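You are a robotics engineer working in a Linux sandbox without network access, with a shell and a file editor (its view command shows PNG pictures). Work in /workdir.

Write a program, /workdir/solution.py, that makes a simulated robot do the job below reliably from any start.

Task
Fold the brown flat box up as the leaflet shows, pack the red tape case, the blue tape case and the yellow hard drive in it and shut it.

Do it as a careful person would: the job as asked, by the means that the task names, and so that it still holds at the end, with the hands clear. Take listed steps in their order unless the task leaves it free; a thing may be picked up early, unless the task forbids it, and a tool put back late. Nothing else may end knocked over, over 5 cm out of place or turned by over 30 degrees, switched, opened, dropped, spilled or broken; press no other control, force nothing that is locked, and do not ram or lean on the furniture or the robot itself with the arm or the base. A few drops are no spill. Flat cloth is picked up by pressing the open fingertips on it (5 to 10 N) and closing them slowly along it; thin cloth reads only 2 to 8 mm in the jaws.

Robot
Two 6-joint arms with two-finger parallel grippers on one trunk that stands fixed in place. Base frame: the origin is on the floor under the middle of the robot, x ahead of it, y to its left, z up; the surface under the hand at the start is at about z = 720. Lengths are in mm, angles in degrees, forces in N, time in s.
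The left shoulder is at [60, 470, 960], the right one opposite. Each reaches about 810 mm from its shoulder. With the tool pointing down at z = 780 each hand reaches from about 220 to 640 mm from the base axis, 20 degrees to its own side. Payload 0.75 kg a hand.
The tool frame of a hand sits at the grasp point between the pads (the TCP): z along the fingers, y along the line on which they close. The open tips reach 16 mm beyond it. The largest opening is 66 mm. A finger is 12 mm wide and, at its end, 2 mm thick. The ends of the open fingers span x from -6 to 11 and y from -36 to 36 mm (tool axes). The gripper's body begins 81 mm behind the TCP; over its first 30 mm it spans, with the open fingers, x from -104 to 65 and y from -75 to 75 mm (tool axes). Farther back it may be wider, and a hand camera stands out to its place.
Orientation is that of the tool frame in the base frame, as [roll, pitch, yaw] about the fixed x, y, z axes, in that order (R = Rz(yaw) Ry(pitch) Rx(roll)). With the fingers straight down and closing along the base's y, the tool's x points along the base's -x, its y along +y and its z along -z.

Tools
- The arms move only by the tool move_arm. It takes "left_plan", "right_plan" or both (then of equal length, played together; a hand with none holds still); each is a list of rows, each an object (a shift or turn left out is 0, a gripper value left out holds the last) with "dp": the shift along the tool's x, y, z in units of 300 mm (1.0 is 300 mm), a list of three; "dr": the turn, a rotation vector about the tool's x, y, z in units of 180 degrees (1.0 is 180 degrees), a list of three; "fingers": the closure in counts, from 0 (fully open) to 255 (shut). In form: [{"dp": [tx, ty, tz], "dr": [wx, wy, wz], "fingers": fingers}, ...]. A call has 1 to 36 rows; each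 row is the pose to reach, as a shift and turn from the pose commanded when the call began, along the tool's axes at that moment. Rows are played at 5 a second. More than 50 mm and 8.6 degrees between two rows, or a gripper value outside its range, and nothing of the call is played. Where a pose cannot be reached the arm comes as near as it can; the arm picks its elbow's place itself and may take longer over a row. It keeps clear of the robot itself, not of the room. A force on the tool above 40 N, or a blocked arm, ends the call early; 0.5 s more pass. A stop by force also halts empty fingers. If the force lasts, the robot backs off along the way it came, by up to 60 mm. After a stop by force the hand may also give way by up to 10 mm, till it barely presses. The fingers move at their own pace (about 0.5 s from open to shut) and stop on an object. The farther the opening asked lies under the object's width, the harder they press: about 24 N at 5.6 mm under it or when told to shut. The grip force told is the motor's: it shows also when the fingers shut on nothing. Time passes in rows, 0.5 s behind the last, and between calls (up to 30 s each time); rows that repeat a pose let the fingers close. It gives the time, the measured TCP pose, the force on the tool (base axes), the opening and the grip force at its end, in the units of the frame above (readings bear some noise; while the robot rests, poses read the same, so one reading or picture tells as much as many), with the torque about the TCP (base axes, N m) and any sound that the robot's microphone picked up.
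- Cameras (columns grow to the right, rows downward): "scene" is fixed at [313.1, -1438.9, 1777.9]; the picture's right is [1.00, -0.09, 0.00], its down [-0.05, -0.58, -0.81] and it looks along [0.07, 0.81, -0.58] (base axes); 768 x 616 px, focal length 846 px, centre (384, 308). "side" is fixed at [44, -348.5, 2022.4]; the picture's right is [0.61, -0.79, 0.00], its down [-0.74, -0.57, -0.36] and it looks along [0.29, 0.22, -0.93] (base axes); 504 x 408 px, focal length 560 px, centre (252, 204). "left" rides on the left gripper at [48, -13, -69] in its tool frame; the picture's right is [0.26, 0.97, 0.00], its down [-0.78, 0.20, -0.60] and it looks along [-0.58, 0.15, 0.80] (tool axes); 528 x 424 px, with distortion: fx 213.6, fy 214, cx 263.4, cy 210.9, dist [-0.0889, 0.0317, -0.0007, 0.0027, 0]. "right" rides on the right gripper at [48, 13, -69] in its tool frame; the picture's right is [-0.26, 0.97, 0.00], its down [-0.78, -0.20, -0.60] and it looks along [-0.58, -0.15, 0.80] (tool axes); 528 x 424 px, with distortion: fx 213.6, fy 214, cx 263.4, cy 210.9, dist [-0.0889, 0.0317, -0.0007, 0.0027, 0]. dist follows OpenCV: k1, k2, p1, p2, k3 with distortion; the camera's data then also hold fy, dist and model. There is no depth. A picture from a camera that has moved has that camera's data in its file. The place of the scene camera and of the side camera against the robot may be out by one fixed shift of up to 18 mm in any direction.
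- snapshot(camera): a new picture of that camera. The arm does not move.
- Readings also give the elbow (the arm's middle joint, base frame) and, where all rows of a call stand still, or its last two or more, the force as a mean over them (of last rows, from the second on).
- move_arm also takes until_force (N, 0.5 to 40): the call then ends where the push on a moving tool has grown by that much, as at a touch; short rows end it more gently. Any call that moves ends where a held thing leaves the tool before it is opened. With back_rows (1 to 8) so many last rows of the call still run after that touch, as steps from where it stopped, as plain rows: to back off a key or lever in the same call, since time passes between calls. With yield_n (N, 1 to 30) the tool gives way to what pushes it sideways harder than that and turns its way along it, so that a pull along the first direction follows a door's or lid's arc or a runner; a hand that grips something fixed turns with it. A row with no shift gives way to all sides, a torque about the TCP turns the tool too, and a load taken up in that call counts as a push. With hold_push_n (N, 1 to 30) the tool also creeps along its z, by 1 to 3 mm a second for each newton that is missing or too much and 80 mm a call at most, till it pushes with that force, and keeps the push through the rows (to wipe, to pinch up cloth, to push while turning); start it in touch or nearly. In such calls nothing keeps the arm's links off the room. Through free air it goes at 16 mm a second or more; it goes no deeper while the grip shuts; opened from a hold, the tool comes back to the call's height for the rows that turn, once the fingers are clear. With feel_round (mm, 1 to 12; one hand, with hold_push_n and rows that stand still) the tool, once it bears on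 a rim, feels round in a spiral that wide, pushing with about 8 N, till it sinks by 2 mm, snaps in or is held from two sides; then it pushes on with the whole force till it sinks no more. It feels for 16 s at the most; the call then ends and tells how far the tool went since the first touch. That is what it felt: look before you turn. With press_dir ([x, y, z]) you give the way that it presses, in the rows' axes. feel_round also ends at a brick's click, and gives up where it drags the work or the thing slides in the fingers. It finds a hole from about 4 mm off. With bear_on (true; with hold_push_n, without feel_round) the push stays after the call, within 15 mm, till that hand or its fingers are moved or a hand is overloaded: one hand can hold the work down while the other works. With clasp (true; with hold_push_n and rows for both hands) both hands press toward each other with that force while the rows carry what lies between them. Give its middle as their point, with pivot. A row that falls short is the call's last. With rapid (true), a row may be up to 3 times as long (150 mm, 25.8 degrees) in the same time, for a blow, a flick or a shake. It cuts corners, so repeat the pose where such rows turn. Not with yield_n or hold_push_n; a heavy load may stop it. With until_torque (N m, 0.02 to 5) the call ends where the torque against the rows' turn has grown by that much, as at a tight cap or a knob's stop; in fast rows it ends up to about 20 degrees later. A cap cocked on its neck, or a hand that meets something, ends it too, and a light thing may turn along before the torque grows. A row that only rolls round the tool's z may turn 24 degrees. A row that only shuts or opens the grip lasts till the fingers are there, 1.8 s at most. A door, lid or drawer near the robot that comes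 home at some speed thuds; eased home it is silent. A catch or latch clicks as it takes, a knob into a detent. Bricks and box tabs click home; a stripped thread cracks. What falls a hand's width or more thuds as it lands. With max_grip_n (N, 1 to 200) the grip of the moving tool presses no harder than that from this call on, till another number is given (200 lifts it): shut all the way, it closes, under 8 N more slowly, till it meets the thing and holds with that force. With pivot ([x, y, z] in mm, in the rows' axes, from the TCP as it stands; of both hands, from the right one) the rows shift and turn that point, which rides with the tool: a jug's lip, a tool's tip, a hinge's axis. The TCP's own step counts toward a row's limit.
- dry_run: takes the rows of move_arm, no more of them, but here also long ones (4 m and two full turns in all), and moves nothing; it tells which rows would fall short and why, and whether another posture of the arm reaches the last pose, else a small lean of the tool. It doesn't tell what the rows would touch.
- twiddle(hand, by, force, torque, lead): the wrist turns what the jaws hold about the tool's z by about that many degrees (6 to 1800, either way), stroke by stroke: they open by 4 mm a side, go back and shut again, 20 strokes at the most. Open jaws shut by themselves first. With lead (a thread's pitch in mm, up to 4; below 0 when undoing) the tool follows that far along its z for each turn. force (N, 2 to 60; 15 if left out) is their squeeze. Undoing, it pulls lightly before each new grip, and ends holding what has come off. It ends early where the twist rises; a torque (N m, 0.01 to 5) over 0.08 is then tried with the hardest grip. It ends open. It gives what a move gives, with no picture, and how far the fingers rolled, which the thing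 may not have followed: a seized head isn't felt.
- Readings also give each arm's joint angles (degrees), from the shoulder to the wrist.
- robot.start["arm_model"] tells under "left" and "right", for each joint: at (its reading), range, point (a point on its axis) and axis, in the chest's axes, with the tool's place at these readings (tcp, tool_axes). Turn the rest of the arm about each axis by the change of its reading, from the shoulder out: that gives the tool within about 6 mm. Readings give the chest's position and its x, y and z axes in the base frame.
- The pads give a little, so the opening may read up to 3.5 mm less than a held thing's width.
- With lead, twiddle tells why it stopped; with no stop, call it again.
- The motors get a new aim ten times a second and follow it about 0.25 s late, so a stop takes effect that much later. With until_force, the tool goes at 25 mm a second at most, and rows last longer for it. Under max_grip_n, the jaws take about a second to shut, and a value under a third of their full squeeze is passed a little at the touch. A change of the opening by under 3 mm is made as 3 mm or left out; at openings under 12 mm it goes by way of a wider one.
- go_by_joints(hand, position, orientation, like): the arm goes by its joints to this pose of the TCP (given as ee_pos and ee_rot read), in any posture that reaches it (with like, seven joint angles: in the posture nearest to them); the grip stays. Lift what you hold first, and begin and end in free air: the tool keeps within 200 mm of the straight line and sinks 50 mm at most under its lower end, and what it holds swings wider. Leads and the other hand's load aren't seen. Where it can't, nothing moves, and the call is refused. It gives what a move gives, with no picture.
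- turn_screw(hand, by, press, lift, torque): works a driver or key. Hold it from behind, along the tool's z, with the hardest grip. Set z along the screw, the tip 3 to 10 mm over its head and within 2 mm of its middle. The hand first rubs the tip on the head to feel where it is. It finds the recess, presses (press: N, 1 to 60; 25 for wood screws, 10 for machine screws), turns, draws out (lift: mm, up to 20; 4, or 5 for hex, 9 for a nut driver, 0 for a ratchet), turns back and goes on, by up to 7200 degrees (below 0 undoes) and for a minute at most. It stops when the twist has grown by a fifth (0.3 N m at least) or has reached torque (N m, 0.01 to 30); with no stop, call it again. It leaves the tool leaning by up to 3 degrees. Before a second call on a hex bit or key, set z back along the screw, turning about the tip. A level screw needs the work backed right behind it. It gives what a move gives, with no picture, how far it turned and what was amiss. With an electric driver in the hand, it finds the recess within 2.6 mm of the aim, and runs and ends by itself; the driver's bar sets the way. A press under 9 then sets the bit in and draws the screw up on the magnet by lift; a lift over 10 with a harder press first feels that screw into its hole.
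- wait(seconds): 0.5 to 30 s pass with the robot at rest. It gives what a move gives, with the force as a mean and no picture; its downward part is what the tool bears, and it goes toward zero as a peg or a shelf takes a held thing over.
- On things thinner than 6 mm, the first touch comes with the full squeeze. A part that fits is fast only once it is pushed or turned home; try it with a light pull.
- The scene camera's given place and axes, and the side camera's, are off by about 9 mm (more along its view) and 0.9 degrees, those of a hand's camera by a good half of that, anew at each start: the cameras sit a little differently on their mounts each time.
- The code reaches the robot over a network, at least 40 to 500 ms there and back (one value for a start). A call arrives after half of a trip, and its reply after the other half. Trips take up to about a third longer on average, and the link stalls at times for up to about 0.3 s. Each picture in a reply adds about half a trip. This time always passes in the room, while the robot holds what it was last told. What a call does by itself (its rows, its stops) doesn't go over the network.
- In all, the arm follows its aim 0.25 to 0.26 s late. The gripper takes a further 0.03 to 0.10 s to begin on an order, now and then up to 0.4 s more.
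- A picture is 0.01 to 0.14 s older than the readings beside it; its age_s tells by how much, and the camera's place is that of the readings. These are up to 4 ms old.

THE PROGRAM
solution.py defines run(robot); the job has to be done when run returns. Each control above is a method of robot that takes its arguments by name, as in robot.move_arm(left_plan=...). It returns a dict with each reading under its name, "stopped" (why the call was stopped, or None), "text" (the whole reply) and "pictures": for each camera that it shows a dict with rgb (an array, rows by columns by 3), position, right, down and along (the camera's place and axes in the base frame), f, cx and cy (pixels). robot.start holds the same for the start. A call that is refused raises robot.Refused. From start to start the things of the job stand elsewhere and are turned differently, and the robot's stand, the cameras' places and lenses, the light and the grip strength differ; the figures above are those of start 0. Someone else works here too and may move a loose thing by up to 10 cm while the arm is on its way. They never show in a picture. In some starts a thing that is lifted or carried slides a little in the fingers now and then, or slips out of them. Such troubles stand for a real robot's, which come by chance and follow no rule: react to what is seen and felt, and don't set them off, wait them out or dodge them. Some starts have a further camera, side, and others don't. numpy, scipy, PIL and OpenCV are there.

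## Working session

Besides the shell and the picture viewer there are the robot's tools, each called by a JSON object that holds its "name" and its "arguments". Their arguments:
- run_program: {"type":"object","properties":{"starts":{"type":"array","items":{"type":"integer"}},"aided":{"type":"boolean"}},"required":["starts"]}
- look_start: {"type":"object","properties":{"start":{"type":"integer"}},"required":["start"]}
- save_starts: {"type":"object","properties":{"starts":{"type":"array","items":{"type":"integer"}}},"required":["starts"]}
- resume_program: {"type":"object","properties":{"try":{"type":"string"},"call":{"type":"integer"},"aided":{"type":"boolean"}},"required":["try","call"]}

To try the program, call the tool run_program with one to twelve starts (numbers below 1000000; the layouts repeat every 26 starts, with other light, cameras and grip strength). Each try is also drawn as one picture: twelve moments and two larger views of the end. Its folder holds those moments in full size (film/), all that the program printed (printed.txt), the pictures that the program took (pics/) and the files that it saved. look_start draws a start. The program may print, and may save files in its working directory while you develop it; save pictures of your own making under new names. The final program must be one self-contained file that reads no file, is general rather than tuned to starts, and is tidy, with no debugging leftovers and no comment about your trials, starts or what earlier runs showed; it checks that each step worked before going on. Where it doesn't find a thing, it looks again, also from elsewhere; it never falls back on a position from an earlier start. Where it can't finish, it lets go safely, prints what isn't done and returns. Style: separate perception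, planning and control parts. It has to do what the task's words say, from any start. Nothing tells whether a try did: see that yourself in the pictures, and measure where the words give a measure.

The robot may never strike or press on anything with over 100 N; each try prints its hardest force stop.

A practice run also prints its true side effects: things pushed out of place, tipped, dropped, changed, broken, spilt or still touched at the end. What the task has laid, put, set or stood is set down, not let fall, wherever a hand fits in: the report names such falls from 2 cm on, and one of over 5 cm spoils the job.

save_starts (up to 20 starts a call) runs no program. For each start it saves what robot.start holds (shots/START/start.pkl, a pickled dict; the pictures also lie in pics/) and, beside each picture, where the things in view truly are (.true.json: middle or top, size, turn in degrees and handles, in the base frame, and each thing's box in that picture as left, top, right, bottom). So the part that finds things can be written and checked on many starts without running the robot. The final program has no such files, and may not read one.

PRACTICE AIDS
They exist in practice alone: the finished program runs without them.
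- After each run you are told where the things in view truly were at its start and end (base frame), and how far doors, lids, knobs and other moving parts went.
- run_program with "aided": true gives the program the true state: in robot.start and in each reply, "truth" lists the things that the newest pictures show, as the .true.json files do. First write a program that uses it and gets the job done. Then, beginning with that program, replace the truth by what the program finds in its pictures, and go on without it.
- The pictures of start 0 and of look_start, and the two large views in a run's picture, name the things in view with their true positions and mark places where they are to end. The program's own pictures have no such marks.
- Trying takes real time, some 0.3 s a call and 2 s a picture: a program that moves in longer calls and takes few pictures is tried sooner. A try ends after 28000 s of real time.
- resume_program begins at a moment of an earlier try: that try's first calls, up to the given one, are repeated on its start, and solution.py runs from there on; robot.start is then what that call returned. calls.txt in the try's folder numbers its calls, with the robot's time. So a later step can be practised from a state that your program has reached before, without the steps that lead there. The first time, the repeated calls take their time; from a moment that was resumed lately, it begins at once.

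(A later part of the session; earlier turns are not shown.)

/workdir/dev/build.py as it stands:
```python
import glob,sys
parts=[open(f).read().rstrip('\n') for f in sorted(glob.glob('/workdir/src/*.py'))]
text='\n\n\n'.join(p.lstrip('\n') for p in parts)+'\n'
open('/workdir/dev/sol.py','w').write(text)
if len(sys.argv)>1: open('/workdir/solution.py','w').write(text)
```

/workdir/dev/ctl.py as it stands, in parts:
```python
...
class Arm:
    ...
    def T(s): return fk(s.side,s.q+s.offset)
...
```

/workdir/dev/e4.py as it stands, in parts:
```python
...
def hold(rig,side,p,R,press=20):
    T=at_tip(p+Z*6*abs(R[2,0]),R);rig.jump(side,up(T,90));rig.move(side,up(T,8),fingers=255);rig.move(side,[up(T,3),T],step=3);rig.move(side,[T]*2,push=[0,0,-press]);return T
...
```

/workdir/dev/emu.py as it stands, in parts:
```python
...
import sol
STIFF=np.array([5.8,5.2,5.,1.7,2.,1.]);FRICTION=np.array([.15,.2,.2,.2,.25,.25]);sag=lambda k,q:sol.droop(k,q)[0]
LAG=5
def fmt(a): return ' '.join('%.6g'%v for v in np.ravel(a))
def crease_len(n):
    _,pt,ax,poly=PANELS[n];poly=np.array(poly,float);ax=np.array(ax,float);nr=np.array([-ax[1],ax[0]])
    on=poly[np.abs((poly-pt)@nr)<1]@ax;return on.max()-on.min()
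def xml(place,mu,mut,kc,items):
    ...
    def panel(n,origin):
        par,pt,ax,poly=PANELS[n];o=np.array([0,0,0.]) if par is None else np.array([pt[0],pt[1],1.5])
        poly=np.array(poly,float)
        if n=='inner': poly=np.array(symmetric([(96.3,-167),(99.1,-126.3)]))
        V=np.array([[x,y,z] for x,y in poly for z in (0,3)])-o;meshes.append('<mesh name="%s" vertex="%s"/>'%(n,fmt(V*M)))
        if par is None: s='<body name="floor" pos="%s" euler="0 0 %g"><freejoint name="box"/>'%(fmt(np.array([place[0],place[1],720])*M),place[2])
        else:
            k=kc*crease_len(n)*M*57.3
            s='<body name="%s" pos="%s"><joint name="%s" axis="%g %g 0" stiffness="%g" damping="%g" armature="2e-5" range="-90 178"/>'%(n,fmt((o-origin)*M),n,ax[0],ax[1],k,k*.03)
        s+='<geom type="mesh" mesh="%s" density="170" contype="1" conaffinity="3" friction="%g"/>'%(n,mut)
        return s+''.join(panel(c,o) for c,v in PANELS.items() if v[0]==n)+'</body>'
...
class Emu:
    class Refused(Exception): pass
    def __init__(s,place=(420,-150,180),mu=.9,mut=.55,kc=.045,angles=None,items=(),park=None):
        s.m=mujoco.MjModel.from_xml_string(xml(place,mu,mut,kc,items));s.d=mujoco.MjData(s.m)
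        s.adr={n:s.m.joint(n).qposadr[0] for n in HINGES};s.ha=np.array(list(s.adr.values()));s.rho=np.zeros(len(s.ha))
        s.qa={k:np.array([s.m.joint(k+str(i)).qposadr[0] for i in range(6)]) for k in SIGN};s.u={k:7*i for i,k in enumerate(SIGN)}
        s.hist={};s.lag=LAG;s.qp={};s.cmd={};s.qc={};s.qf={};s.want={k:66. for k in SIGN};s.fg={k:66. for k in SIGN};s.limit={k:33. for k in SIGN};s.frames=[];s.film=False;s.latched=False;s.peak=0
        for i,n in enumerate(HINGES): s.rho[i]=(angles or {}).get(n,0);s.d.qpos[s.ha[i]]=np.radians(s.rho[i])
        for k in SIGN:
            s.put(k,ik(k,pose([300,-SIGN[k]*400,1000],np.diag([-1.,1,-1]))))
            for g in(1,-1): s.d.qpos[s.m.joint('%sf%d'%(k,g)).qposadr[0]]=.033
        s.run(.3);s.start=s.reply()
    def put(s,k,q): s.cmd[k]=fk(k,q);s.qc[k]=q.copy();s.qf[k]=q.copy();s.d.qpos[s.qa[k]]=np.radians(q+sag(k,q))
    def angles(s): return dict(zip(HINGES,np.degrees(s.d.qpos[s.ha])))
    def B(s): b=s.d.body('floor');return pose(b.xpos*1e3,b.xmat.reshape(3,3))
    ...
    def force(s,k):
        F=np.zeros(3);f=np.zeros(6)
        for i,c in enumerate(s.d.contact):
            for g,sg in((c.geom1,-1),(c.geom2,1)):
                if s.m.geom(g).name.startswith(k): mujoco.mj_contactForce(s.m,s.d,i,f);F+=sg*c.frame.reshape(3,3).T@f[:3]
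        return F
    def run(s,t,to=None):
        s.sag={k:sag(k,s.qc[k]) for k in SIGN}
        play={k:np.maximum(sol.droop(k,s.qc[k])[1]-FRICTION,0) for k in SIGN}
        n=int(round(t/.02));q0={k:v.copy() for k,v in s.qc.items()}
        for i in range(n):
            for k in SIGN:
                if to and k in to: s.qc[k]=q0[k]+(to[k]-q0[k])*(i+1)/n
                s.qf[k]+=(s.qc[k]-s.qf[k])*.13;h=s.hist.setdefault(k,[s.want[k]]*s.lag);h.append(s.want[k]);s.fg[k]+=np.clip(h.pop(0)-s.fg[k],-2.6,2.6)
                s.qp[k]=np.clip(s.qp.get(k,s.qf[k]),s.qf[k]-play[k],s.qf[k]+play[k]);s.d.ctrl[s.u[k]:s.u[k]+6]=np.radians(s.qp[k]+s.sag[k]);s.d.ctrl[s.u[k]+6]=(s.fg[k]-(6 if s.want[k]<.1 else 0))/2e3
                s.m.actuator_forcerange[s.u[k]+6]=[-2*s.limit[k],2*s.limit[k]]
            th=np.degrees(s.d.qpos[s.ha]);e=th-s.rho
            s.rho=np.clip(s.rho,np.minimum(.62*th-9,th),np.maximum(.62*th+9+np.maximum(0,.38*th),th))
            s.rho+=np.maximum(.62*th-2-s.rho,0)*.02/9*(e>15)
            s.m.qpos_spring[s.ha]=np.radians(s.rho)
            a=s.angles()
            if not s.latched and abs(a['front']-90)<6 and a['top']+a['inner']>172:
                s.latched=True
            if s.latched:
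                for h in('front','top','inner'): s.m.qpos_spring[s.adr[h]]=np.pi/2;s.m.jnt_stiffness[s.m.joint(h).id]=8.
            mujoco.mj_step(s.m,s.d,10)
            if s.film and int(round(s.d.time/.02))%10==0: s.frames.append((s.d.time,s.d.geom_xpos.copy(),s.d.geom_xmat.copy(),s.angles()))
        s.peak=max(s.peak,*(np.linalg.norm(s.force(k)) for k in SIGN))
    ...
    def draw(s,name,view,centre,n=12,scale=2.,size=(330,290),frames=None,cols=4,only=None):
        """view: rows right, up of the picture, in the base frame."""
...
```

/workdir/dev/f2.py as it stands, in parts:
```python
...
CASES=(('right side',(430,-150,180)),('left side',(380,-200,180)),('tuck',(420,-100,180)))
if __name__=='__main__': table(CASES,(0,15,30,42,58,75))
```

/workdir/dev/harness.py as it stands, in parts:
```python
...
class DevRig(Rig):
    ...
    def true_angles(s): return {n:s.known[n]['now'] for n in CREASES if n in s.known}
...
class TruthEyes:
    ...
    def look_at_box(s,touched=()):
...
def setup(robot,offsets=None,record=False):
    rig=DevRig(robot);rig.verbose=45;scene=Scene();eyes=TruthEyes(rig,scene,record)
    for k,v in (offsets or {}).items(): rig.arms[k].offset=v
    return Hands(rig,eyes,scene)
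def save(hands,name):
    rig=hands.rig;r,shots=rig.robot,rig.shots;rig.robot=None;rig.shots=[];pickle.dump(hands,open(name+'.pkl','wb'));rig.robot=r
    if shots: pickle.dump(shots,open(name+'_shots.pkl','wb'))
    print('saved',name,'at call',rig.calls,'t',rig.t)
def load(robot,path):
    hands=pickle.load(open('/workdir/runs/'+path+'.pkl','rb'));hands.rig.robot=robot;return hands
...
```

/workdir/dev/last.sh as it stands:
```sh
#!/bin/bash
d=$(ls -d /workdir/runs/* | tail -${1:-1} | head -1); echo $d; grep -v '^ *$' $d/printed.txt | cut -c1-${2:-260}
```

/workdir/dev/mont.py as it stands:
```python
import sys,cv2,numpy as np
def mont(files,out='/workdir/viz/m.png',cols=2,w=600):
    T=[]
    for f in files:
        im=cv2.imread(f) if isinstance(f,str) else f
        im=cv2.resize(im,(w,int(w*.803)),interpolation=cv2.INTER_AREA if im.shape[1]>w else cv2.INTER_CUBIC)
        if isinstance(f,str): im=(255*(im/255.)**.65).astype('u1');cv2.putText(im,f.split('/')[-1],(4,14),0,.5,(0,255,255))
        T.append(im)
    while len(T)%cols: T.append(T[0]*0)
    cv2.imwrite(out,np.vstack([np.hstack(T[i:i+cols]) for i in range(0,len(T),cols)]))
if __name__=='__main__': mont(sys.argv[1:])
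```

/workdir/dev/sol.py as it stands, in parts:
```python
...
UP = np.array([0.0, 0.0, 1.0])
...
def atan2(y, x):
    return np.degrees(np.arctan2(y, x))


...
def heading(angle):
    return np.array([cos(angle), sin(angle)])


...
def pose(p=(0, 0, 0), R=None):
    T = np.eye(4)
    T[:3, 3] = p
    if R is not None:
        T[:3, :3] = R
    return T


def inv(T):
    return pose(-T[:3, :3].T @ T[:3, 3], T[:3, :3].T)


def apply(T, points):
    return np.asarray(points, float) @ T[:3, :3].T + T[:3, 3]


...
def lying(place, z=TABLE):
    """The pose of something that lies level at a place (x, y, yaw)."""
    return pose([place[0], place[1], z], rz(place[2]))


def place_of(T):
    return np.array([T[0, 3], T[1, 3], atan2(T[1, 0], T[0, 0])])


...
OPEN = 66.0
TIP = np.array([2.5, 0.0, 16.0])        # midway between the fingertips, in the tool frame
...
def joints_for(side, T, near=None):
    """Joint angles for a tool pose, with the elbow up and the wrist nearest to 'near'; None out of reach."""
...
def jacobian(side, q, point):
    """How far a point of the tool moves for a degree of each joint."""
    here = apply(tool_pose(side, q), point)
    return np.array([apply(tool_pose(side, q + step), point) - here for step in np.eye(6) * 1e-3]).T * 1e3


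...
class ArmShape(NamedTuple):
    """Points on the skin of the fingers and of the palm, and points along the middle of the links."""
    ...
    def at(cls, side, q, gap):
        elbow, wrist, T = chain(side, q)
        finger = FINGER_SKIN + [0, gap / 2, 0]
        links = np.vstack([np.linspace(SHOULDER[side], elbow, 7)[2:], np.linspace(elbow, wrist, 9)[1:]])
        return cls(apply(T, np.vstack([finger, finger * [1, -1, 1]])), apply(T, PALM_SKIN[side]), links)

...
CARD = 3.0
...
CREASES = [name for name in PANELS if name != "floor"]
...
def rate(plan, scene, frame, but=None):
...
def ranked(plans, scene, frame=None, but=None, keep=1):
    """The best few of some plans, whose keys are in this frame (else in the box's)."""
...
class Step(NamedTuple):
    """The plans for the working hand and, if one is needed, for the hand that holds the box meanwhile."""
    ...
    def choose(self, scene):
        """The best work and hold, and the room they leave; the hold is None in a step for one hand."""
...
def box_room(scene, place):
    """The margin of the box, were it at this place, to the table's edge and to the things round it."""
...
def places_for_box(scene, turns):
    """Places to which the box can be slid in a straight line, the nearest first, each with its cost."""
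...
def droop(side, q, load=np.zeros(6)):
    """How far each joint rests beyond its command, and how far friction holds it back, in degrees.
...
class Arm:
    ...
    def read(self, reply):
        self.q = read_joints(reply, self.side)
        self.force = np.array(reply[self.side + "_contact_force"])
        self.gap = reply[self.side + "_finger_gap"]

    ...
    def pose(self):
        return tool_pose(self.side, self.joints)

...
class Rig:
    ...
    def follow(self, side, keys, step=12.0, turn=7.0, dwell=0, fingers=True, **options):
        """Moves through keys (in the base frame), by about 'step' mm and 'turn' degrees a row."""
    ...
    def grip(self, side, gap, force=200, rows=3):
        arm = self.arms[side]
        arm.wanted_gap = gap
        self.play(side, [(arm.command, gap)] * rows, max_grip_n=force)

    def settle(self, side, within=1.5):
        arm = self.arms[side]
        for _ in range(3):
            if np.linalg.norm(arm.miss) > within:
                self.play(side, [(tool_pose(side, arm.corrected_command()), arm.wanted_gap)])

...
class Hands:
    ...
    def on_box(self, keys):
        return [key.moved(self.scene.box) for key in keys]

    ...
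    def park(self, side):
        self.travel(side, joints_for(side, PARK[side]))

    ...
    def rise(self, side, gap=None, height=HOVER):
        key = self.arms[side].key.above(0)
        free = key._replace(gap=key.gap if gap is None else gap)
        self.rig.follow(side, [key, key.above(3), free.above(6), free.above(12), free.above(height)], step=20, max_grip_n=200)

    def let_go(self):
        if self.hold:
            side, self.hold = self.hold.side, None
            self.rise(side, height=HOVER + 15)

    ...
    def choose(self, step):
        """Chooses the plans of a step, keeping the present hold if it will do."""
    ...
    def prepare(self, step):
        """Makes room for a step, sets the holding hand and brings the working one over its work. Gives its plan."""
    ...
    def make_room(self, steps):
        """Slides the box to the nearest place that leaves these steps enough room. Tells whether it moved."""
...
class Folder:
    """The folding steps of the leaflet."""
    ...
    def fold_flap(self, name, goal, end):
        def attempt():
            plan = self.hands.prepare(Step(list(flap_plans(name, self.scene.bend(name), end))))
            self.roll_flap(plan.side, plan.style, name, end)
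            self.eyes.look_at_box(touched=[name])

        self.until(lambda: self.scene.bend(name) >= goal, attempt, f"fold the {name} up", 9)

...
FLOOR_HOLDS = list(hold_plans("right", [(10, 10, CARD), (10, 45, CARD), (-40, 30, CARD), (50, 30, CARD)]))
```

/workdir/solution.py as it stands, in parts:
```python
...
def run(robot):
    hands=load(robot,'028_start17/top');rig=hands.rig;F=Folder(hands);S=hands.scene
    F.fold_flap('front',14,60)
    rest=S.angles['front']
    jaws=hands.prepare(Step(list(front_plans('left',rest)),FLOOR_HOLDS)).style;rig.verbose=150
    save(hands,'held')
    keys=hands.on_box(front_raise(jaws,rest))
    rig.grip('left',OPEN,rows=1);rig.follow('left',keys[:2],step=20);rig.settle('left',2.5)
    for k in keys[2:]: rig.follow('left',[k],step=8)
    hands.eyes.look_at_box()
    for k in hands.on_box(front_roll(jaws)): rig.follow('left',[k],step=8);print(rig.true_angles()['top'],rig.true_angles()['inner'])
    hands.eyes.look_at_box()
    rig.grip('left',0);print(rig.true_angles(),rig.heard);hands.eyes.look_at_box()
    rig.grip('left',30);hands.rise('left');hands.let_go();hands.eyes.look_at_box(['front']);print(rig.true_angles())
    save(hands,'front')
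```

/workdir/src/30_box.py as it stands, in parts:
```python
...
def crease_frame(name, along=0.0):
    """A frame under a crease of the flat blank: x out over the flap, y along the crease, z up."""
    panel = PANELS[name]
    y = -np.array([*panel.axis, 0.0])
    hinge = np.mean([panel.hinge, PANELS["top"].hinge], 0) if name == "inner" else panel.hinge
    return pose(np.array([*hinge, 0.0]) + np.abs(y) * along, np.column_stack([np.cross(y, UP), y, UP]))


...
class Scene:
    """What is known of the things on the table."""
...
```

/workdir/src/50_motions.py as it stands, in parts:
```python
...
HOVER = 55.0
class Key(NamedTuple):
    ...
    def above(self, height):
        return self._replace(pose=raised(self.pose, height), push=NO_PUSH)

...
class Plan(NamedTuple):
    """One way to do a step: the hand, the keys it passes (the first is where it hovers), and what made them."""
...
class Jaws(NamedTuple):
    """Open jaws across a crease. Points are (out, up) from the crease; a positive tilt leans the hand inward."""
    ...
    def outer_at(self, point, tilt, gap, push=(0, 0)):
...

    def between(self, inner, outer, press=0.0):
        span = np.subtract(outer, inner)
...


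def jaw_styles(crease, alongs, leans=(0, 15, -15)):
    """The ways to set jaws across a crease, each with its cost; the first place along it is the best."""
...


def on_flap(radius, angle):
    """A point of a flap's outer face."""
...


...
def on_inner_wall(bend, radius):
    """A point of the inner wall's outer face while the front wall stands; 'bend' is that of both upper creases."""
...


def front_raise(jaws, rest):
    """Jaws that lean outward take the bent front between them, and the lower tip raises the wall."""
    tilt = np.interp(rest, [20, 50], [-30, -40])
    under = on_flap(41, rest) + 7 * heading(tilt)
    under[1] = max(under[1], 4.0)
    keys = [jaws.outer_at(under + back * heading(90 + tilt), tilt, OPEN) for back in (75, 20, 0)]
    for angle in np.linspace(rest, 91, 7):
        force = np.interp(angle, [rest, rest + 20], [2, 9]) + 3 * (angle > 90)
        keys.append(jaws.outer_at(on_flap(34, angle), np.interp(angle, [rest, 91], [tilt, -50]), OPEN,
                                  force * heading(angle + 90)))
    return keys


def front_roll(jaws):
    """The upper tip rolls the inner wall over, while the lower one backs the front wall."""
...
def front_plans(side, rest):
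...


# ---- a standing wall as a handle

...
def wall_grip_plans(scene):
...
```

```bash
/workdir/dev/last.sh 1 400
```

```text
/workdir/runs/029_start17
494 r4 tip [0 -95 9] miss [0 -0 -1] F [-0 0 2] gap 62 | box [371, -234] 174.0 
495 r4 tip [1 -95 2] miss [1 -0 0] F [-0 1 23] gap 61 | box [371, -234] 174.0 
496 r1 tip [0 -93 2] miss [1 1 0] F [-1 -2 24] gap 57 | box [371, -233] 174.0 to=90
497 r4 tip [1 -92 7] miss [1 0 0] F [-2 -5 17] gap 56 | box [371, -233] 174.0 fr=14
498 r7 tip [1 -86 19] miss [1 1 1] F [-3 -6 13] gap 51 | box [371, -233] 174.0 fr=47 lfe=74
499 r5 tip [0 -94 20] miss [0 1 1] F [4 3 9] gap 66 | box [371, -235] 174.0 fr=20 to=85 lfe=70
504 look box [371, -234] 174.0 
Traceback (most recent call last):
  File "/workdir/dev/harness.py", line 71, in run
    try: main(robot)
         ~~~~^^^^^^^
  File "solution.py", line 8, in run
    jaws=hands.prepare(Step(list(front_plans('left',rest)),FLOOR_HOLDS)).style;rig.verbose=150
         ~~~~~~~~~~~~~^^^^^^^^^^^^^^^^^^^^^^^^^^^^^^^^^^^^^^^^^^^^^^^^^^
  File "/workdir/dev/sol.py", line 1030, in prepare
    raise Mishap("no hand can get at the work")
sol.Mishap: no hand can get at the work
```

```bash
cd /workdir/dev; cat > m1.py <<'E'
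from harness import *
S=Scene();S.angles.update({n:75. for n in CREASES if 'ear' in n or 'side' in n},front=20,top=84)
def why(plans):
    c=ranked(plans,S)[0];return c
for yaw in (180,160,200):
    print('yaw',yaw)
    for y in range(-20,-261,-40):
        out=[]
        for x in (320,360,400,440):
            S.box=lying([x,y,yaw])
            P=list(front_plans('left',20));P2=[p._replace(keys=p.keys[:-2]) for p in P]
            w,h,r=Step(P2,FLOOR_HOLDS).choose(S)
            out.append('%4.0f %4.0f %4.0f'%(why(P).room,why(P2).room,r))
        print(y,' | '.join(out))
E
time python3 m1.py
```

```text
yaw 180
-20   14   14    4 |   16   16    4 |   20   20    4 |   18   25   15
-60   15   15    4 |   16   16    4 |   14   21    4 |    6   22    4
-100   12   14    4 |    8   16    4 |   -6   21    4 |   -9   16    4
-140   -4   15    4 |  -50   17    4 |  -50   14    4 |  -50    2    2
-180  -50   12    4 |  -50    8    3 |  -50   -1   -1 |  -50   -1   -1
-220  -50   -1   -1 |  -50   -5   -5 |  -50  -10  -10 |  -50  -50  -50
-260  -50  -17  -17 |  -50  -50  -50 |  -50  -50  -50 |  -50  -50  -50
yaw 160
-20   28   28    4 |   25   30   19 |   14   21   19 |   21   17   17
-60   21   30    4 |   19   24   19 |   17   20   13 |   17   19   13
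-100   12   24    4 |   15   14   14 |   13   20   14 |    0   17    7
-140   10   18    4 |    4   17   12 |  -10   16    7 |  -50    4    3
-180  -12   13    7 |  -50   11    4 |  -50    0    0 |  -50  -18  -18
-220  -50    4    3 |  -50   -8   -8 |  -50  -29  -29 |  -50  -50  -50
-260  -50  -24  -24 |  -50  -50  -50 |  -50  -50  -50 |  -50  -50  -50
yaw 200
-20   15   15    8 |   19   19    8 |   19   22    4 |    7   26   19
-60   14   14    8 |   17   17    8 |    8   21   15 |    1   23   20
-100   12   14    8 |    2   16   15 |  -18   20   20 |  -24   15   12
-140   -5   14   12 |  -20   15   15 |  -50   13   10 |  -50    3    3
-180  -50   12   12 |  -50    7    7 |  -50   -0   -0 |  -50   -4   -4
-220  -50   -1   -1 |  -50   -7   -7 |  -50  -23  -23 |  -50  -50  -50
-260  -50  -50  -50 |  -50  -50  -50 |  -50  -50  -50 |  -50  -50  -50
real	0m5.095s
user	0m5.135s
sys	0m0.080s
```

```bash
cd /workdir/dev; cat > m2.py <<'E'
from harness import *
class R: pass
hands=load(R(),'028_start17/top');S=hands.scene;S.angles['front']=20.
step=Step(list(front_plans('left',20)),FLOOR_HOLDS)
ch=hands.choose(Step(list(wall_grip_plans(S))))[0];print(ch.plan.side,ch.room,ch.joints,box_room(S,place_of(S.box)))
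n=0
for place,cost in places_for_box(S,(0,-10,10,-20,20,-30,30)):
    n+=1
    if place[1]>-140: print(place,cost,rate(ch.plan,replace(S,box=lying(place)),lying(place)).room,step.choose(replace(S,box=lying(place)))[2]);
    if n>300: break
print(n)
E
python3 m2.py | head -20
```

```text
right 31.516969398009962 [[ 24.6  42.6  73.4   7.4  76.3 118.6]
 [ 24.6  48.2  74.2   7.7  69.9 117.7]] -1.1111972214571324
[ 371.3 -134.1  173.5] 4.0 10.860086611644675 -4.665615302817798
[ 391.3 -134.1  173.5] 4.079215610874228 1.0043679182300025 -3.1436815328885928
[ 351.3 -134.1  173.5] 4.079215610874228 18.737749221606407 -6.280943586730302
[ 371.3 -134.1  183.5] 4.123105625617661 0.8678895330167791 -25.000132781869844
[ 351.3 -134.1  183.5] 4.2 10.40330693251505 -10.344864125479347
[ 391.3 -134.1  183.5] 4.2 -13.496260948234351 -24.827927210826953
[ 391.3 -134.1  163.5] 4.2 12.247506587843844 -1.7934769500145649
[ 411.3 -134.1  173.5] 4.308131845707603 -14.048134924729965 -11.439922563601016
[ 411.3 -134.1  163.5] 4.422668877499197 2.429391035671216 -10.101709645847677
[ 331.3 -134.1  183.5] 4.422668877499197 18.035305780136184 -2.510225962154209
[ 411.3 -134.1  183.5] 4.422668877499197 -50.0 -50.0
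[ 371.3 -134.1  193.5] 4.47213595499958 -10.61597797802537 -23.295012775828262
301
```

```bash
cd /workdir; cat > solution.py <<'E'
import sys; sys.path.insert(0,'/workdir/dev')
from harness import *
@guard
def run(robot):
    hands=load(robot,'028_start17/top');rig=hands.rig;F=Folder(hands);S=hands.scene
    F.fold_flap('front',14,60)
    rest=S.angles['front']
    P=list(front_plans('left',rest));step=Step([p._replace(keys=p.keys[:-2]) for p in P],FLOOR_HOLDS)
    hands.make_room([step,Step(P)])
    jaws=hands.prepare(step).style;rig.verbose=150;print(jaws,hands.hold.keys[-1].pose)
    save(hands,'held')
    keys=hands.on_box(front_raise(jaws,rest))
    rig.grip('left',OPEN,rows=1);rig.follow('left',keys[:2],step=20);rig.settle('left',2.5)
    for k in keys[2:]: rig.follow('left',[k],step=8)
    hands.eyes.look_at_box()
    for i,k in enumerate(hands.on_box(front_roll(jaws))):
        rig.follow('left',[k],step=8)
        if i==4: hands.eyes.look_at_box();hands.let_go();hands.park('right');save(hands,'rolled')
    hands.eyes.look_at_box()
    rig.grip('left',0);print(rig.true_angles(),rig.heard);hands.eyes.look_at_box()
    rig.grip('left',30);hands.rise('left');hands.let_go();hands.eyes.look_at_box(['front']);print(rig.true_angles())
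    save(hands,'front')
E
```

```text
(no output)
```

{"name": "resume_program", "arguments": {"try": "028_start17", "call": 488, "aided": true}}

```text
start 17: the program ran to its end; ended at 640 s after 63 calls; force stops 1, the hardest at 42 N; side effects: patch red a was pushed out of place; patch red b was pushed out of place; masters is still touched; masters front is still touched; masters inner is still touched; picture: runs/030_start17/film.png
truly, at the start (base frame, mm): brown flat box middle [400.0, -77.0, 721.0], turned -178.0 degrees; red tape case middle [481.0, 347.0, 740.0], turned 28.0 degrees; brown flat box inside top [400.0, -79.0, 723.0], turned -178.0 degrees; blue tape case middle [521.0, 272.0, 740.0], turned 28.0 degrees; yellow hard drive middle [561.0, 197.0, 740.0], turned 28.0 degrees; brown flat box right side middle [277.0, -81.0, 721.0], turned to 0.0 degrees (shut 90.0, open 0.0); brown flat box right front ear middle [274.0, 19.0, 721.0], turned to -0.0 degrees (shut 90.0, open 0.0); brown flat box right back ear middle [280.0, -178.0, 721.0], turned to 0.0 degrees (shut 90.0, open 0.0); brown flat box front wall middle [397.0, 21.0, 721.0], turned to -0.0 degrees (shut 90.0, open 0.0); brown flat box wall top middle [397.0, 46.0, 721.0], turned to -0.0 degrees (shut 90.0, open 0.0); brown flat box back wall middle [403.0, -176.0, 721.0], turned to -0.0 degrees (shut 90.0, open 0.0); brown flat box inner wall middle [396.0, 70.0, 721.0], turned to 0.0 degrees (shut 90.0, open 0.0); brown flat box right lid wing middle [293.0, -275.0, 721.0], turned to 0.0 degrees (shut 90.0, open 0.0); brown flat box lid middle [406.0, -269.0, 721.0], turned to 0.0 degrees (shut 90.0, open 0.0); brown flat box left side middle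 [523.0, -74.0, 721.0], turned to 0.0 degrees (shut 90.0, open 0.0); small work board middle [521.0, 272.0, 726.0], turned 28.0 degrees
truly, at the end (base frame, mm): brown flat box middle [351.0, -114.0, 721.0], turned -178.0 degrees; red tape case middle [481.0, 347.0, 740.0], turned 28.0 degrees; brown flat box inside top [351.0, -116.0, 723.0], turned -178.0 degrees; blue tape case middle [521.0, 272.0, 740.0], turned 28.0 degrees; yellow hard drive middle [561.0, 197.0, 740.0], turned 28.0 degrees; brown flat box wall top middle [349.0, -45.0, 765.0], turned to 71.3 degrees (shut 90.0, open 0.0); brown flat box inner wall middle [350.0, -69.0, 770.0], turned to 2.7 degrees (shut 90.0, open 0.0); brown flat box front wall middle [348.0, -40.0, 743.0], turned to 94.6 degrees (shut 90.0, open 0.0); brown flat box back wall middle [355.0, -213.0, 722.0], turned to 0.1 degrees (shut 90.0, open 0.0); brown flat box right back ear middle [273.0, -197.0, 747.0], turned to 75.0 degrees (shut 90.0, open 0.0); brown flat box left front ear middle [433.0, -54.0, 747.0], turned to 127.0 degrees (shut 90.0, open 0.0); brown flat box right front ear middle [265.0, -61.0, 747.0], turned to 125.9 degrees (shut 90.0, open 0.0); brown flat box left back ear middle [437.0, -189.0, 747.0], turned to 78.2 degrees (shut 90.0, open 0.0); brown flat box right side middle [246.0, -119.0, 743.0], turned to 79.8 degrees (shut 90.0, open 0.0); brown flat box left side middle [457.0, -110.0, 743.0], turned to 79.3 degrees (shut 90.0, open 0.0); brown flat box lid middle [359.0, -306.0, 722.0], turned to -0.1 degrees (shut 90.0, open 0.0)
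truly, parts that move: brown flat box right side turns from 90 (shut) to 0 (open) degrees: 0 at the start, 0 to 79.8 on the way, 79.8 at the end; brown flat box right front ear turns from 90 (shut) to 0 (open) degrees: -0 at the start, -0 to 134.1 on the way, 125.9 at the end; brown flat box right back ear turns from 90 (shut) to 0 (open) degrees: 0 at the start, 0 to 75 on the way, 75 at the end; brown flat box front wall turns from 90 (shut) to 0 (open) degrees: -0 at the start, -0 to 98.1 on the way, 94.6 at the end; brown flat box wall top turns from 90 (shut) to 0 (open) degrees: -0 at the start, -0 to 90.3 on the way, 71.3 at the end; brown flat box back wall turns from 90 (shut) to 0 (open) degrees: -0 at the start, -0.6 to 0.4 on the way, 0.1 at the end; brown flat box inner wall turns from 90 (shut) to 0 (open) degrees: 0 at the start, 0 to 5 on the way, 2.7 at the end; brown flat box right lid wing turns from 90 (shut) to 0 (open) degrees: 0 at the start, 0 to 0 on the way, 0 at the end
```

```bash
/workdir/dev/last.sh 1 400 | tail -n +8
```

```text
504 look box [372, -233] 174.0 
512 r4 tip [-109 2 33] miss [-1 2 0] F [-1 -1 0] gap 26 | box [372, -233] 174.0 
513 r2 tip [-108 1 24] miss [-0 1 -1] F [-1 -0 1] gap 26 | box [372, -233] 174.0 
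514 r3 tip [-108 1 24] miss [-0 1 -1] F [-0 0 7] gap 2 | box [372, -233] 174.0 
515 r12 tip [-108 1 24] miss [2 -0 -1] F [7 5 1] gap 2 | box [349, -111] -177.0 
516 r2 tip [-108 0 24] miss [2 -1 -1] F [0 0 0] gap 25 | box [349, -111] -177.0 
528 r4 tip [10 43 13] miss [-0 -2 2] F [0 -0 2] gap 0 | box [349, -111] -177.0 
529 r5 tip [11 45 3] miss [1 -1 0] F [-1 -2 30] gap 0 | box [350, -111] -177.0 
Jaws(crease=array([[  0. ,   1. ,   0. ,   0. ],
       [ -1. ,  -0. ,   0. , -76.5],
       [  0. ,  -0. ,   1. ,   0. ],
       [  0. ,   0. ,   0. ,   1. ]]), flip=1, lean=0) [[ 0.7 -0.7  0.   8.2]
 [-0.7 -0.7  0.  46.8]
 [ 0.   0.  -1.  19. ]
 [ 0.   0.   0.   1. ]]
saved held at call 534 t 623.2
535 l1 tip [-0 -130 92] miss [-0 1 -1] F [2 -3 1] gap 66 | box [350, -111] -177.0 
536 l4 tip [-0 -103 44] miss [-0 0 -1] F [2 -2 2] gap 66 | box [350, -111] -177.0 
537 l3 tip [-0 -93 26] miss [-0 0 -1] F [2 -4 2] gap 66 | box [350, -111] -177.0 
538 l2 tip [-2 -83 27] miss [-2 -3 -1] F [3 -10 2] gap 66 | box [350, -111] -177.0 fr=26
539 l1 tip [-2 -75 40] miss [-3 4 4] F [-5 5 -8] gap 66 | box [350, -111] -177.0 fr=44
540 l1 tip [-3 -71 48] miss [-3 5 4] F [-2 3 -9] gap 66 | box [350, -111] -177.0 fr=54 lfe=76
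541 l1 tip [-3 -68 52] miss [-3 4 2] F [-4 2 -8] gap 66 | box [350, -111] -177.0 fr=62 to=78 rfe=82 lfe=81
542 l1 tip [-2 -64 56] miss [-3 3 1] F [-2 -0 -6] gap 66 | box [350, -111] -177.0 fr=73 to=74 rfe=92 lfe=92
543 l1 tip [-2 -59 62] miss [-3 3 3] F [-1 -5 -3] gap 66 | box [350, -111] -177.0 fr=85 to=68 rfe=106 lfe=105
544 l1 tip [-2 -54 65] miss [-2 3 4] F [-1 -7 2] gap 66 | box [350, -111] -177.0 fr=95 to=63 rfe=119 lfe=120
549 l4 tip [-5 -59 45] miss [-5 4 9] F [-1 -6 4] gap 50 | box [350, -112] -177.0 fr=98 rfe=134 ls=73 lfe=131
550 l1 tip [-4 -61 36] miss [-5 2 9] F [6 -20 17] gap 48 | box [351, -113] -177.0 fr=95 to=67 in=5 rs=79 rfe=125 ls=78 lfe=127
TEXT 551 stopped in row 2 (left hand): the force on the tool passed its limit at 42 N (the readings are from after the stop); the commanded pose is now the measured one
551 l2 tip [-4 -61 39] miss [-6 4 16] F [-1 -2 2] gap 42 | box [351, -114] -178.0 to=71
Traceback (most recent call last):
  File "/workdir/dev/harness.py", line 71, in run
    try: main(robot)
         ~~~~^^^^^^^
  File "solution.py", line 17, in run
    rig.follow('left',[k],step=8)
    ~~~~~~~~~~^^^^^^^^^^^^^^^^^^^
  File "/workdir/dev/sol.py", line 919, in follow
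    self.play(side, rows + rows[-1:] * dwell, **options)
    ~~~~~~~~~^^^^^^^^^^^^^^^^^^^^^^^^^^^^^^^^^^^^^^^^^^^
  File "/workdir/dev/sol.py", line 945, in play
    raise Mishap(f"the {side} arm was stopped: {reply['stopped'] or 'out of reach'}")
sol.Mishap: the left arm was stopped: stopped in row 2 (left hand): the force on the tool passed its limit at 42 N (the readings are from after the stop); the commanded pose is now the measured one
```

```bash
cd /workdir; ls runs/030_start17/pics | tail -12; P=runs/030_start17/pics; python3 dev/mont.py $(ls $P/*right.png | tail -1) $(ls $P/*left.png | tail -1) $(ls $P/*scene.png | tail -1) $(ls runs/030_start17/film/* | tail -1)
```

```text
587_scene.json
587_scene.png
588_side.json
588_side.png
599_left.json
599_left.png
600_right.json
600_right.png
601_scene.json
601_scene.png
602_side.json
602_side.png
```

View /workdir/viz/m.png

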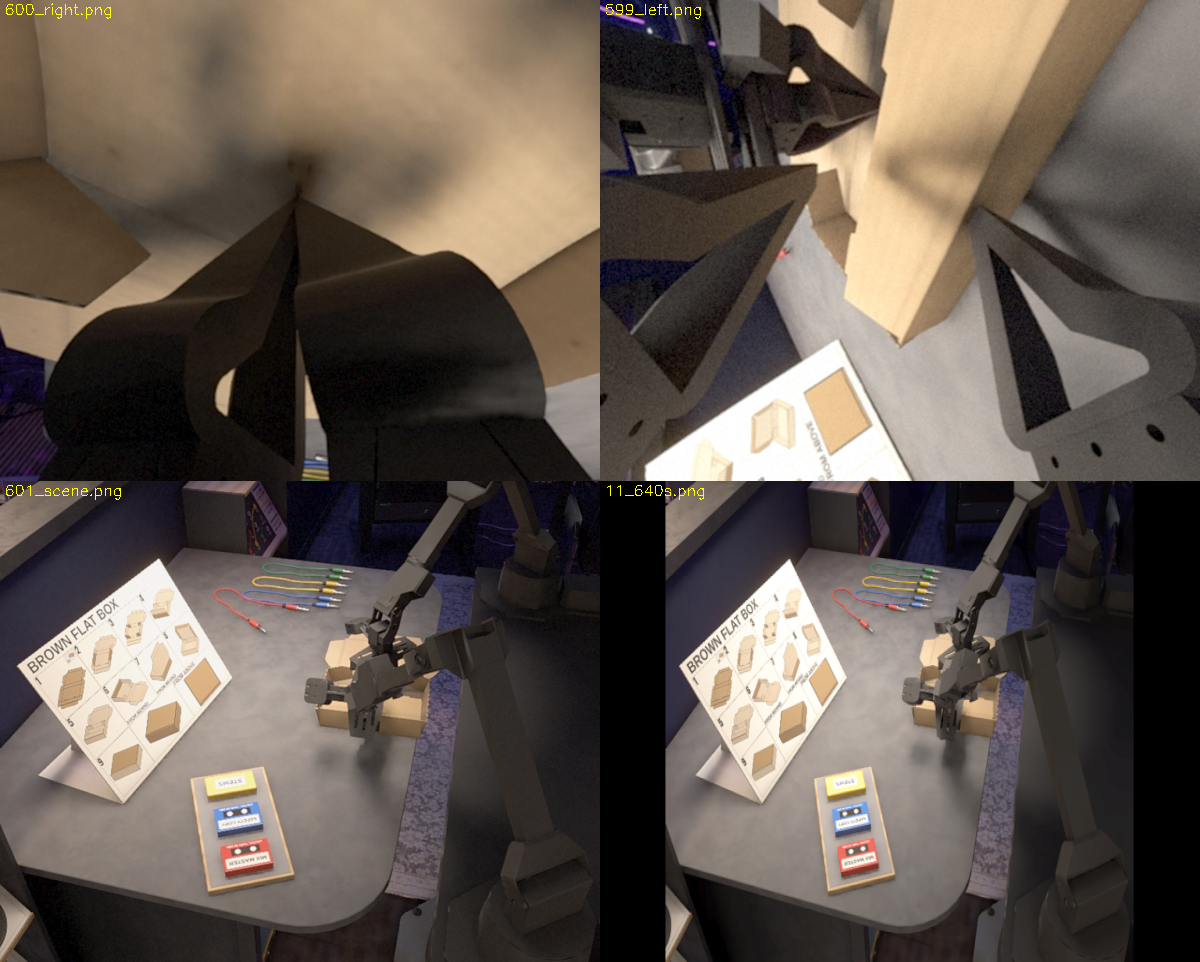

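```bash
cd /workdir
python3 - <<'E'
def sub(f,a,b):
    s=open(f).read();assert s.count(a)==1,(f,a,s.count(a));open(f,'w').write(s.replace(a,b))
f='dev/emu.py'
sub(f,'STIFF=np.array([5.8,5.2,5.,1.7,2.,1.]);FRICTION=np.array([.15,.2,.2,.2,.25,.25])','STIFF=np.array([5.5,3.4,3.9,1.6,2.,1.]);FRICTION=np.array([.18,.9,.46,.26,.33,.25])')
sub(f,'mut=.55,kc=.045,angles','mut=.55,kc=1.5,angles')
sub(f,"k=kc*crease_len(n)*M*57.3\n","k=kc/14.5*crease_len(n)*M*57.3\n")
sub(f,"(n,fmt((o-origin)*M),n,ax[0],ax[1],k,k*.03)","(n,fmt((o-origin)*M),n,ax[0],ax[1],k,k*.012)")
sub(f,"        for k in SIGN:\n            s.put(k,ik","        s.jid=np.array([s.m.joint(n).id for n in HINGES]);s.k0=s.m.jnt_stiffness[s.jid].copy();s.far=np.maximum((np.abs(s.rho)+9)/.62,14.5);s.dof={k:np.array([s.m.joint(k+str(i)).dofadr[0] for i in range(6)]) for k in SIGN}\n        for k in SIGN:\n            s.put(k,ik")
sub(f,"        play={k:np.maximum(sol.droop(k,s.qc[k])[1]-FRICTION,0) for k in SIGN}\n","""        play={k:np.zeros(6) for k in SIGN}
        for k in SIGN:
            load=-sol.jacobian(k,s.qc[k],sol.TIP).T@s.force(k)*np.degrees(1e-3)/STIFF;s.m.dof_frictionloss[s.dof[k]]=sol.droop(k,s.qc[k],load)[1]*STIFF
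""")
s=open(f).read();a=s.index("            th=np.degrees(s.d.qpos[s.ha]);e=");b=s.index("            s.m.qpos_spring[s.ha]=")
s=s[:a]+"""            th=np.degrees(s.d.qpos[s.ha]);s.far=np.maximum(s.far,np.abs(th));span=.38*s.far+9
            s.rho=np.clip(s.rho,th-span,th+span);s.m.jnt_stiffness[s.jid]=s.k0*14.5/span*np.interp(s.far,[14.5,40],[1,.92])
"""+s[b:]
s=s.replace("a['top']+a['inner']>172:","a['top']+a['inner']>172 and abs(a['top']-90)<20:")
open(f,'w').write(s)
f='src/50_motions.py'
s=open(f).read()
a=s.index('def front_raise');b=s.index('# ---- a standing wall as a handle')
s=s[:a]+'''BACKING = 24.0      # the height at which a fingertip backs the standing front wall


def front_raise(jaws, rest):
    """Jaws that lean outward take the bent front between them, and the lower tip raises the wall."""
    tilt = np.interp(rest, [20, 50], [-32, -40])
    under = on_flap(41, rest) + 7 * heading(tilt)
    under[1] = max(under[1], 4.0)
    keys = [jaws.outer_at(under + back * heading(90 + tilt), tilt, OPEN) for back in (75, 20, 0)]
    for t in np.linspace(0, 1, 7):
        angle, radius = rest + (89 - rest) * t, np.interp(t, [0.3, 1], [33, BACKING])
        push = min(0.3 + 3 * t, 1) * 270 / radius * heading(angle + 90) - 4 * t * heading(angle)
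        keys.append(jaws.outer_at(on_flap(radius, angle), tilt + (-52 - tilt) * t, OPEN, push))
    return keys


def front_roll(jaws):
    """The upper tip rolls the inner wall over, while the lower one backs the front wall."""
    keys = []
    for bend, low, push in ((60, 0, (-10, -3)), (80, 0, (-8, -7)), (100, 1, (-6, -10)), (120, 2, (-5, -12)),
                            (140, 3, (-4, -12)), (160, 5, (-3, -11)), (180, 7, (-2, -9))):
        keys.append(jaws.between(on_inner_wall(bend, 27), (CARD / 2, BACKING - low)))
        keys[-1] = keys[-1]._replace(push=jaws.crease[:3, :3] @ [push[0], 0, push[1]], at=0.0)
    return keys


def front_plans(side, rest):
    for jaws, cost in jaw_styles("front", (0, 20, -20)):
        keys = front_raise(jaws, rest)[::3] + front_roll(jaws)[::2]
        yield Plan(side, keys + [keys[-1].above(HOVER)], cost, jaws)


'''+s[b:]
open(f,'w').write(s)
E
python3 dev/build.py; cd dev; cat > f3.py <<'E'
from harness import *
from emu import Emu
def trial(side=82,top=58,inner=1,ear=76,front=20,place=(350,-110,180),kc=1.5,mu=.9,mut=.55,err=(0,0),film=None,verbose=0):
    A={'sideR':side,'sideL':side,'top':top,'inner':inner,'front':front,**{k:ear for k in('fearR','fearL','bearR','bearL')}}
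    robot=Emu(place,mu=mu,kc=kc,mut=mut,angles=A);robot.film=True;hands=setup(robot);rig=hands.rig;rig.verbose=0;hands.eyes.look_at_box();S=hands.scene
    P=list(front_plans('left',front));step=Step([p._replace(keys=p.keys[:-2]) for p in P],FLOOR_HOLDS)
    jaws=hands.prepare(step).style;rig.verbose=verbose;robot.frames=[];B0=S.box;C=B0@jaws.crease;S.box=pose(C[:3,0]*err[0]+UP*err[1])@B0;out=''
    st=lambda:'f%3.0f t%3.0f i%3.0f e%3.0f s%2.0f | '%tuple(robot.angles()[k] for k in('front','top','inner','fearR','sideR'))
    try:
        keys=hands.on_box(front_raise(jaws,front))
        rig.follow('left',keys[:2],step=20);rig.settle('left',2.5);rig.follow('left',keys[2:],step=8);out+=st()
        keys=hands.on_box(front_roll(jaws))
        for part in ([[k] for k in keys[:5]] if verbose else [keys[:5]]): rig.follow('left',part,step=8)
        out+=st();hands.let_go();hands.park('right');out+=st()
        rig.follow('left',keys[5:],step=8);rig.grip('left',0);out+=st()
    except Mishap as e: out+='! '+st()
    if film: robot.draw(film,[C[:3,0],[0,0,1]],apply(C,[-10,0,50]),n=20,cols=5,size=(280,240),scale=2,only=('floor','front','top','inner','fearR'))
    return out+'latched %d d%.0f F%.0f'%(robot.latched,np.linalg.norm((robot.B()-B0)[:2,3]),robot.peak)
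def job(kw): return str(kw).replace("'","").ljust(32)+trial(**kw)
def table(vs):
    import multiprocessing as mp
    with mp.Pool(2) as pool:
        for l in pool.imap(job,vs): print(l,flush=True)
if __name__=='__main__': table([dict(side=74,top=84),dict(film='a'),dict(side=75),dict(top=48),dict(top=70),dict(top=28,inner=45),dict(top=3,inner=70),dict(err=(3,0)),dict(err=(-3,0)),dict(kc=1.9)])
E
time python3 f3.py
```

```text
multiprocessing.pool.RemoteTraceback: 
"""
Traceback (most recent call last):
  File "/workdir/dev/f3.py", line 19, in job
    def job(kw): return str(kw).replace("'","").ljust(32)+trial(**kw)
                                                          ~~~~~^^^^^^
  File "/workdir/dev/f3.py", line 7, in trial
    jaws=hands.prepare(step).style;rig.verbose=verbose;robot.frames=[];B0=S.box;C=B0@jaws.crease;S.box=pose(C[:3,0]*err[0]+UP*err[1])@B0;out=''
         ~~~~~~~~~~~~~^^^^^^
  File "/workdir/dev/sol.py", line 1033, in prepare
    raise Mishap("no hand can get at the work")
sol.Mishap: no hand can get at the work
"""

The above exception was the direct cause of the following exception:

Traceback (most recent call last):
  File "/workdir/dev/f3.py", line 24, in <module>
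    if __name__=='__main__': table([dict(side=74,top=84),dict(film='a'),dict(side=75),dict(top=48),dict(top=70),dict(top=28,inner=45),dict(top=3,inner=70),dict(err=(3,0)),dict(err=(-3,0)),dict(kc=1.9)])
                             ~~~~~^^^^^^^^^^^^^^^^^^^^^^^^^^^^^^^^^^^^^^^^^^^^^^^^^^^^^^^^^^^^^^^^^^^^^^^^^^^^^^^^^^^^^^^^^^^^^^^^^^^^^^^^^^^^^^^^^^^^^^^^^^^^^^^^^^^^^^^^^^^^^^^^^^^^^^^^^^^^^^^^^^^^^^^^
  File "/workdir/dev/f3.py", line 23, in table
    for l in pool.imap(job,vs): print(l,flush=True)
             ~~~~~~~~~^^^^^^^^
sol.Mishap: no hand can get at the work

real	0m3.227s
user	0m5.597s
sys	0m0.116s
```

```bash
cd /workdir/dev; cat > m2.py <<'E'
from harness import *
S=Scene();S.box=lying((350,-110,180));S.angles.update({n:75. for n in CREASES if 'ear' in n or 'side' in n},front=20,top=58)
j=Jaws(crease_frame('front'),1,0)
for k in front_raise(j,20)+front_roll(j):
    T=inv(j.crease)@k.pose;q=joints_for('left',S.box@k.pose);print(apply(T,TIP),'tilt %.0f gap %.0f'%(atan2(T[0,2],-T[2,2]),k.gap),q,ArmShape.at('left',q,k.gap).palm[:,2].min().round())
E
python3 m2.py
```

```text
[56.7  0.  91.5] tilt -32 gap 66 [48.7 31.9 97.  40.5 32.6 17.5] 847.0
[27.6  0.  44.9] tilt -32 gap 66 [51.  40.8 91.  43.  29.3 16.4] 801.0
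[17.   0.  27.9] tilt -32 gap 66 [51.8 44.2 88.3 43.6 28.4 16.4] 784.0
[ 3.5  0.  28.9] tilt -32 gap 66 [52.8 45.6 85.  41.  29.2 20.1] 785.0
[ 2.   0.  36.5] tilt -35 gap 66 [52.2 44.4 87.2 49.3 27.9 11.9] 786.0
[-0.9  0.  43.2] tilt -39 gap 66 [51.6 43.8 88.9 58.1 27.2  3.3] 786.0
[-5.6  0.  47.5] tilt -42 gap 66 [51.3 43.7 90.  67.2 27.  -5.5] 783.0
[-10.3   0.   50.2] tilt -45 gap 66 [ 50.9  44.1  90.9  76.5  27.4 -14.6] 779.0
[-14.7   0.   51.5] tilt -49 gap 66 [ 50.6  44.7  91.6  85.6  28.6 -23.5] 774.0
[-18.4   0.   51.5] tilt -52 gap 66 [ 50.3  45.6  92.3  94.2  30.3 -31.9] 767.0
[-13.6   0.   43.3] tilt -52 gap 49 [ 49.9  46.3  93.1  96.5  30.8 -34.9] 759.0
[-15.8   0.   37.9] tilt -39 gap 44 [52.7 46.1 85.2 55.9 27.2  6.5] 780.0
[-16.1   0.   32.1] tilt -27 gap 40 [55.2 48.6 75.8 26.7 35.7 36.1] 797.0
[-14.8   0.   27.1] tilt -17 gap 34 [57.2 52.7 65.3 12.6 47.9 49.9] 810.0
[-12.    0.   22.8] tilt -8 gap 27 [59.  58.7 52.4  4.5 62.3 57.1] 821.0
[-8.   0.  19.3] tilt -2 gap 19 [59.9 63.9 42.3  0.9 72.5 59.7] 819.0
[-3.5  0.  17.2] tilt -2 gap 10 [59.6 62.  46.4  1.2 69.6 59.2] 817.0
```

```bash
cd /workdir/dev; sed -i 's/p.keys\[:-2\]/p.keys[:-3]/; s/keys\[:5\]/keys[:3]/g; s/keys\[5:\],step=8)/keys[3:],step=8)/' f3.py; time python3 f3.py 2>&1 | tail -12
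```

```text
{side: 74, top: 84}             f 88 t 74 i -0 e115 s79 | f 91 t 83 i  4 e123 s87 | f 91 t 82 i  5 e121 s87 | ! f 91 t 82 i  5 e121 s87 | latched 0 d4 F39
{film: a}                       f 92 t 56 i  1 e101 s82 | f 91 t 79 i 12 e101 s87 | f 89 t 91 i 10 e 90 s91 | f 89 t 91 i 91 e 90 s90 | latched 1 d4 F29
{side: 75}                      f 92 t 53 i  0 e107 s75 | f 95 t 63 i 10 e116 s81 | f 93 t 72 i  7 e119 s83 | ! f 93 t 72 i  7 e119 s83 | latched 0 d5 F35
{top: 48}                       f 90 t 47 i  1 e 97 s81 | f 91 t 84 i 13 e 98 s89 | f 90 t 86 i 11 e 93 s90 | f 89 t 91 i 91 e 90 s90 | latched 1 d6 F35
{top: 70}                       f 91 t 66 i  1 e104 s83 | f 91 t 89 i  9 e101 s91 | f 89 t 92 i  9 e 95 s91 | f 89 t 91 i 91 e 90 s90 | latched 1 d5 F35
{top: 28, inner: 45}            f 91 t 28 i 45 e 95 s80 | f 91 t 37 i 68 e 95 s81 | f 87 t 47 i 68 e 90 s83 | f 89 t 54 i127 e 89 s88 | latched 0 d3 F33
{top: 3, inner: 70}             f 89 t  3 i 70 e 90 s80 | f 89 t 13 i102 e 89 s81 | f 89 t 13 i102 e 89 s82 | f 89 t 19 i125 e 89 s82 | latched 0 d3 F33
{err: (3, 0)}                   f 87 t 57 i  1 e 94 s82 | f 85 t 91 i 11 e 92 s90 | f 86 t 92 i 10 e 89 s90 | f 89 t 91 i 91 e 90 s90 | latched 1 d2 F32
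{err: (-3, 0)}                  f 91 t 55 i  1 e100 s82 | f 91 t 80 i 12 e100 s88 | f 90 t 91 i 10 e 90 s91 | f 89 t 91 i 91 e 90 s90 | latched 1 d7 F30
{kc: 1.9}                       f 75 t 58 i  1 e 86 s81 | ! f 55 t 82 i  7 e 82 s82 | latched 0 d7 F40
real	0m22.335s
user	0m43.113s
sys	0m0.107s
```

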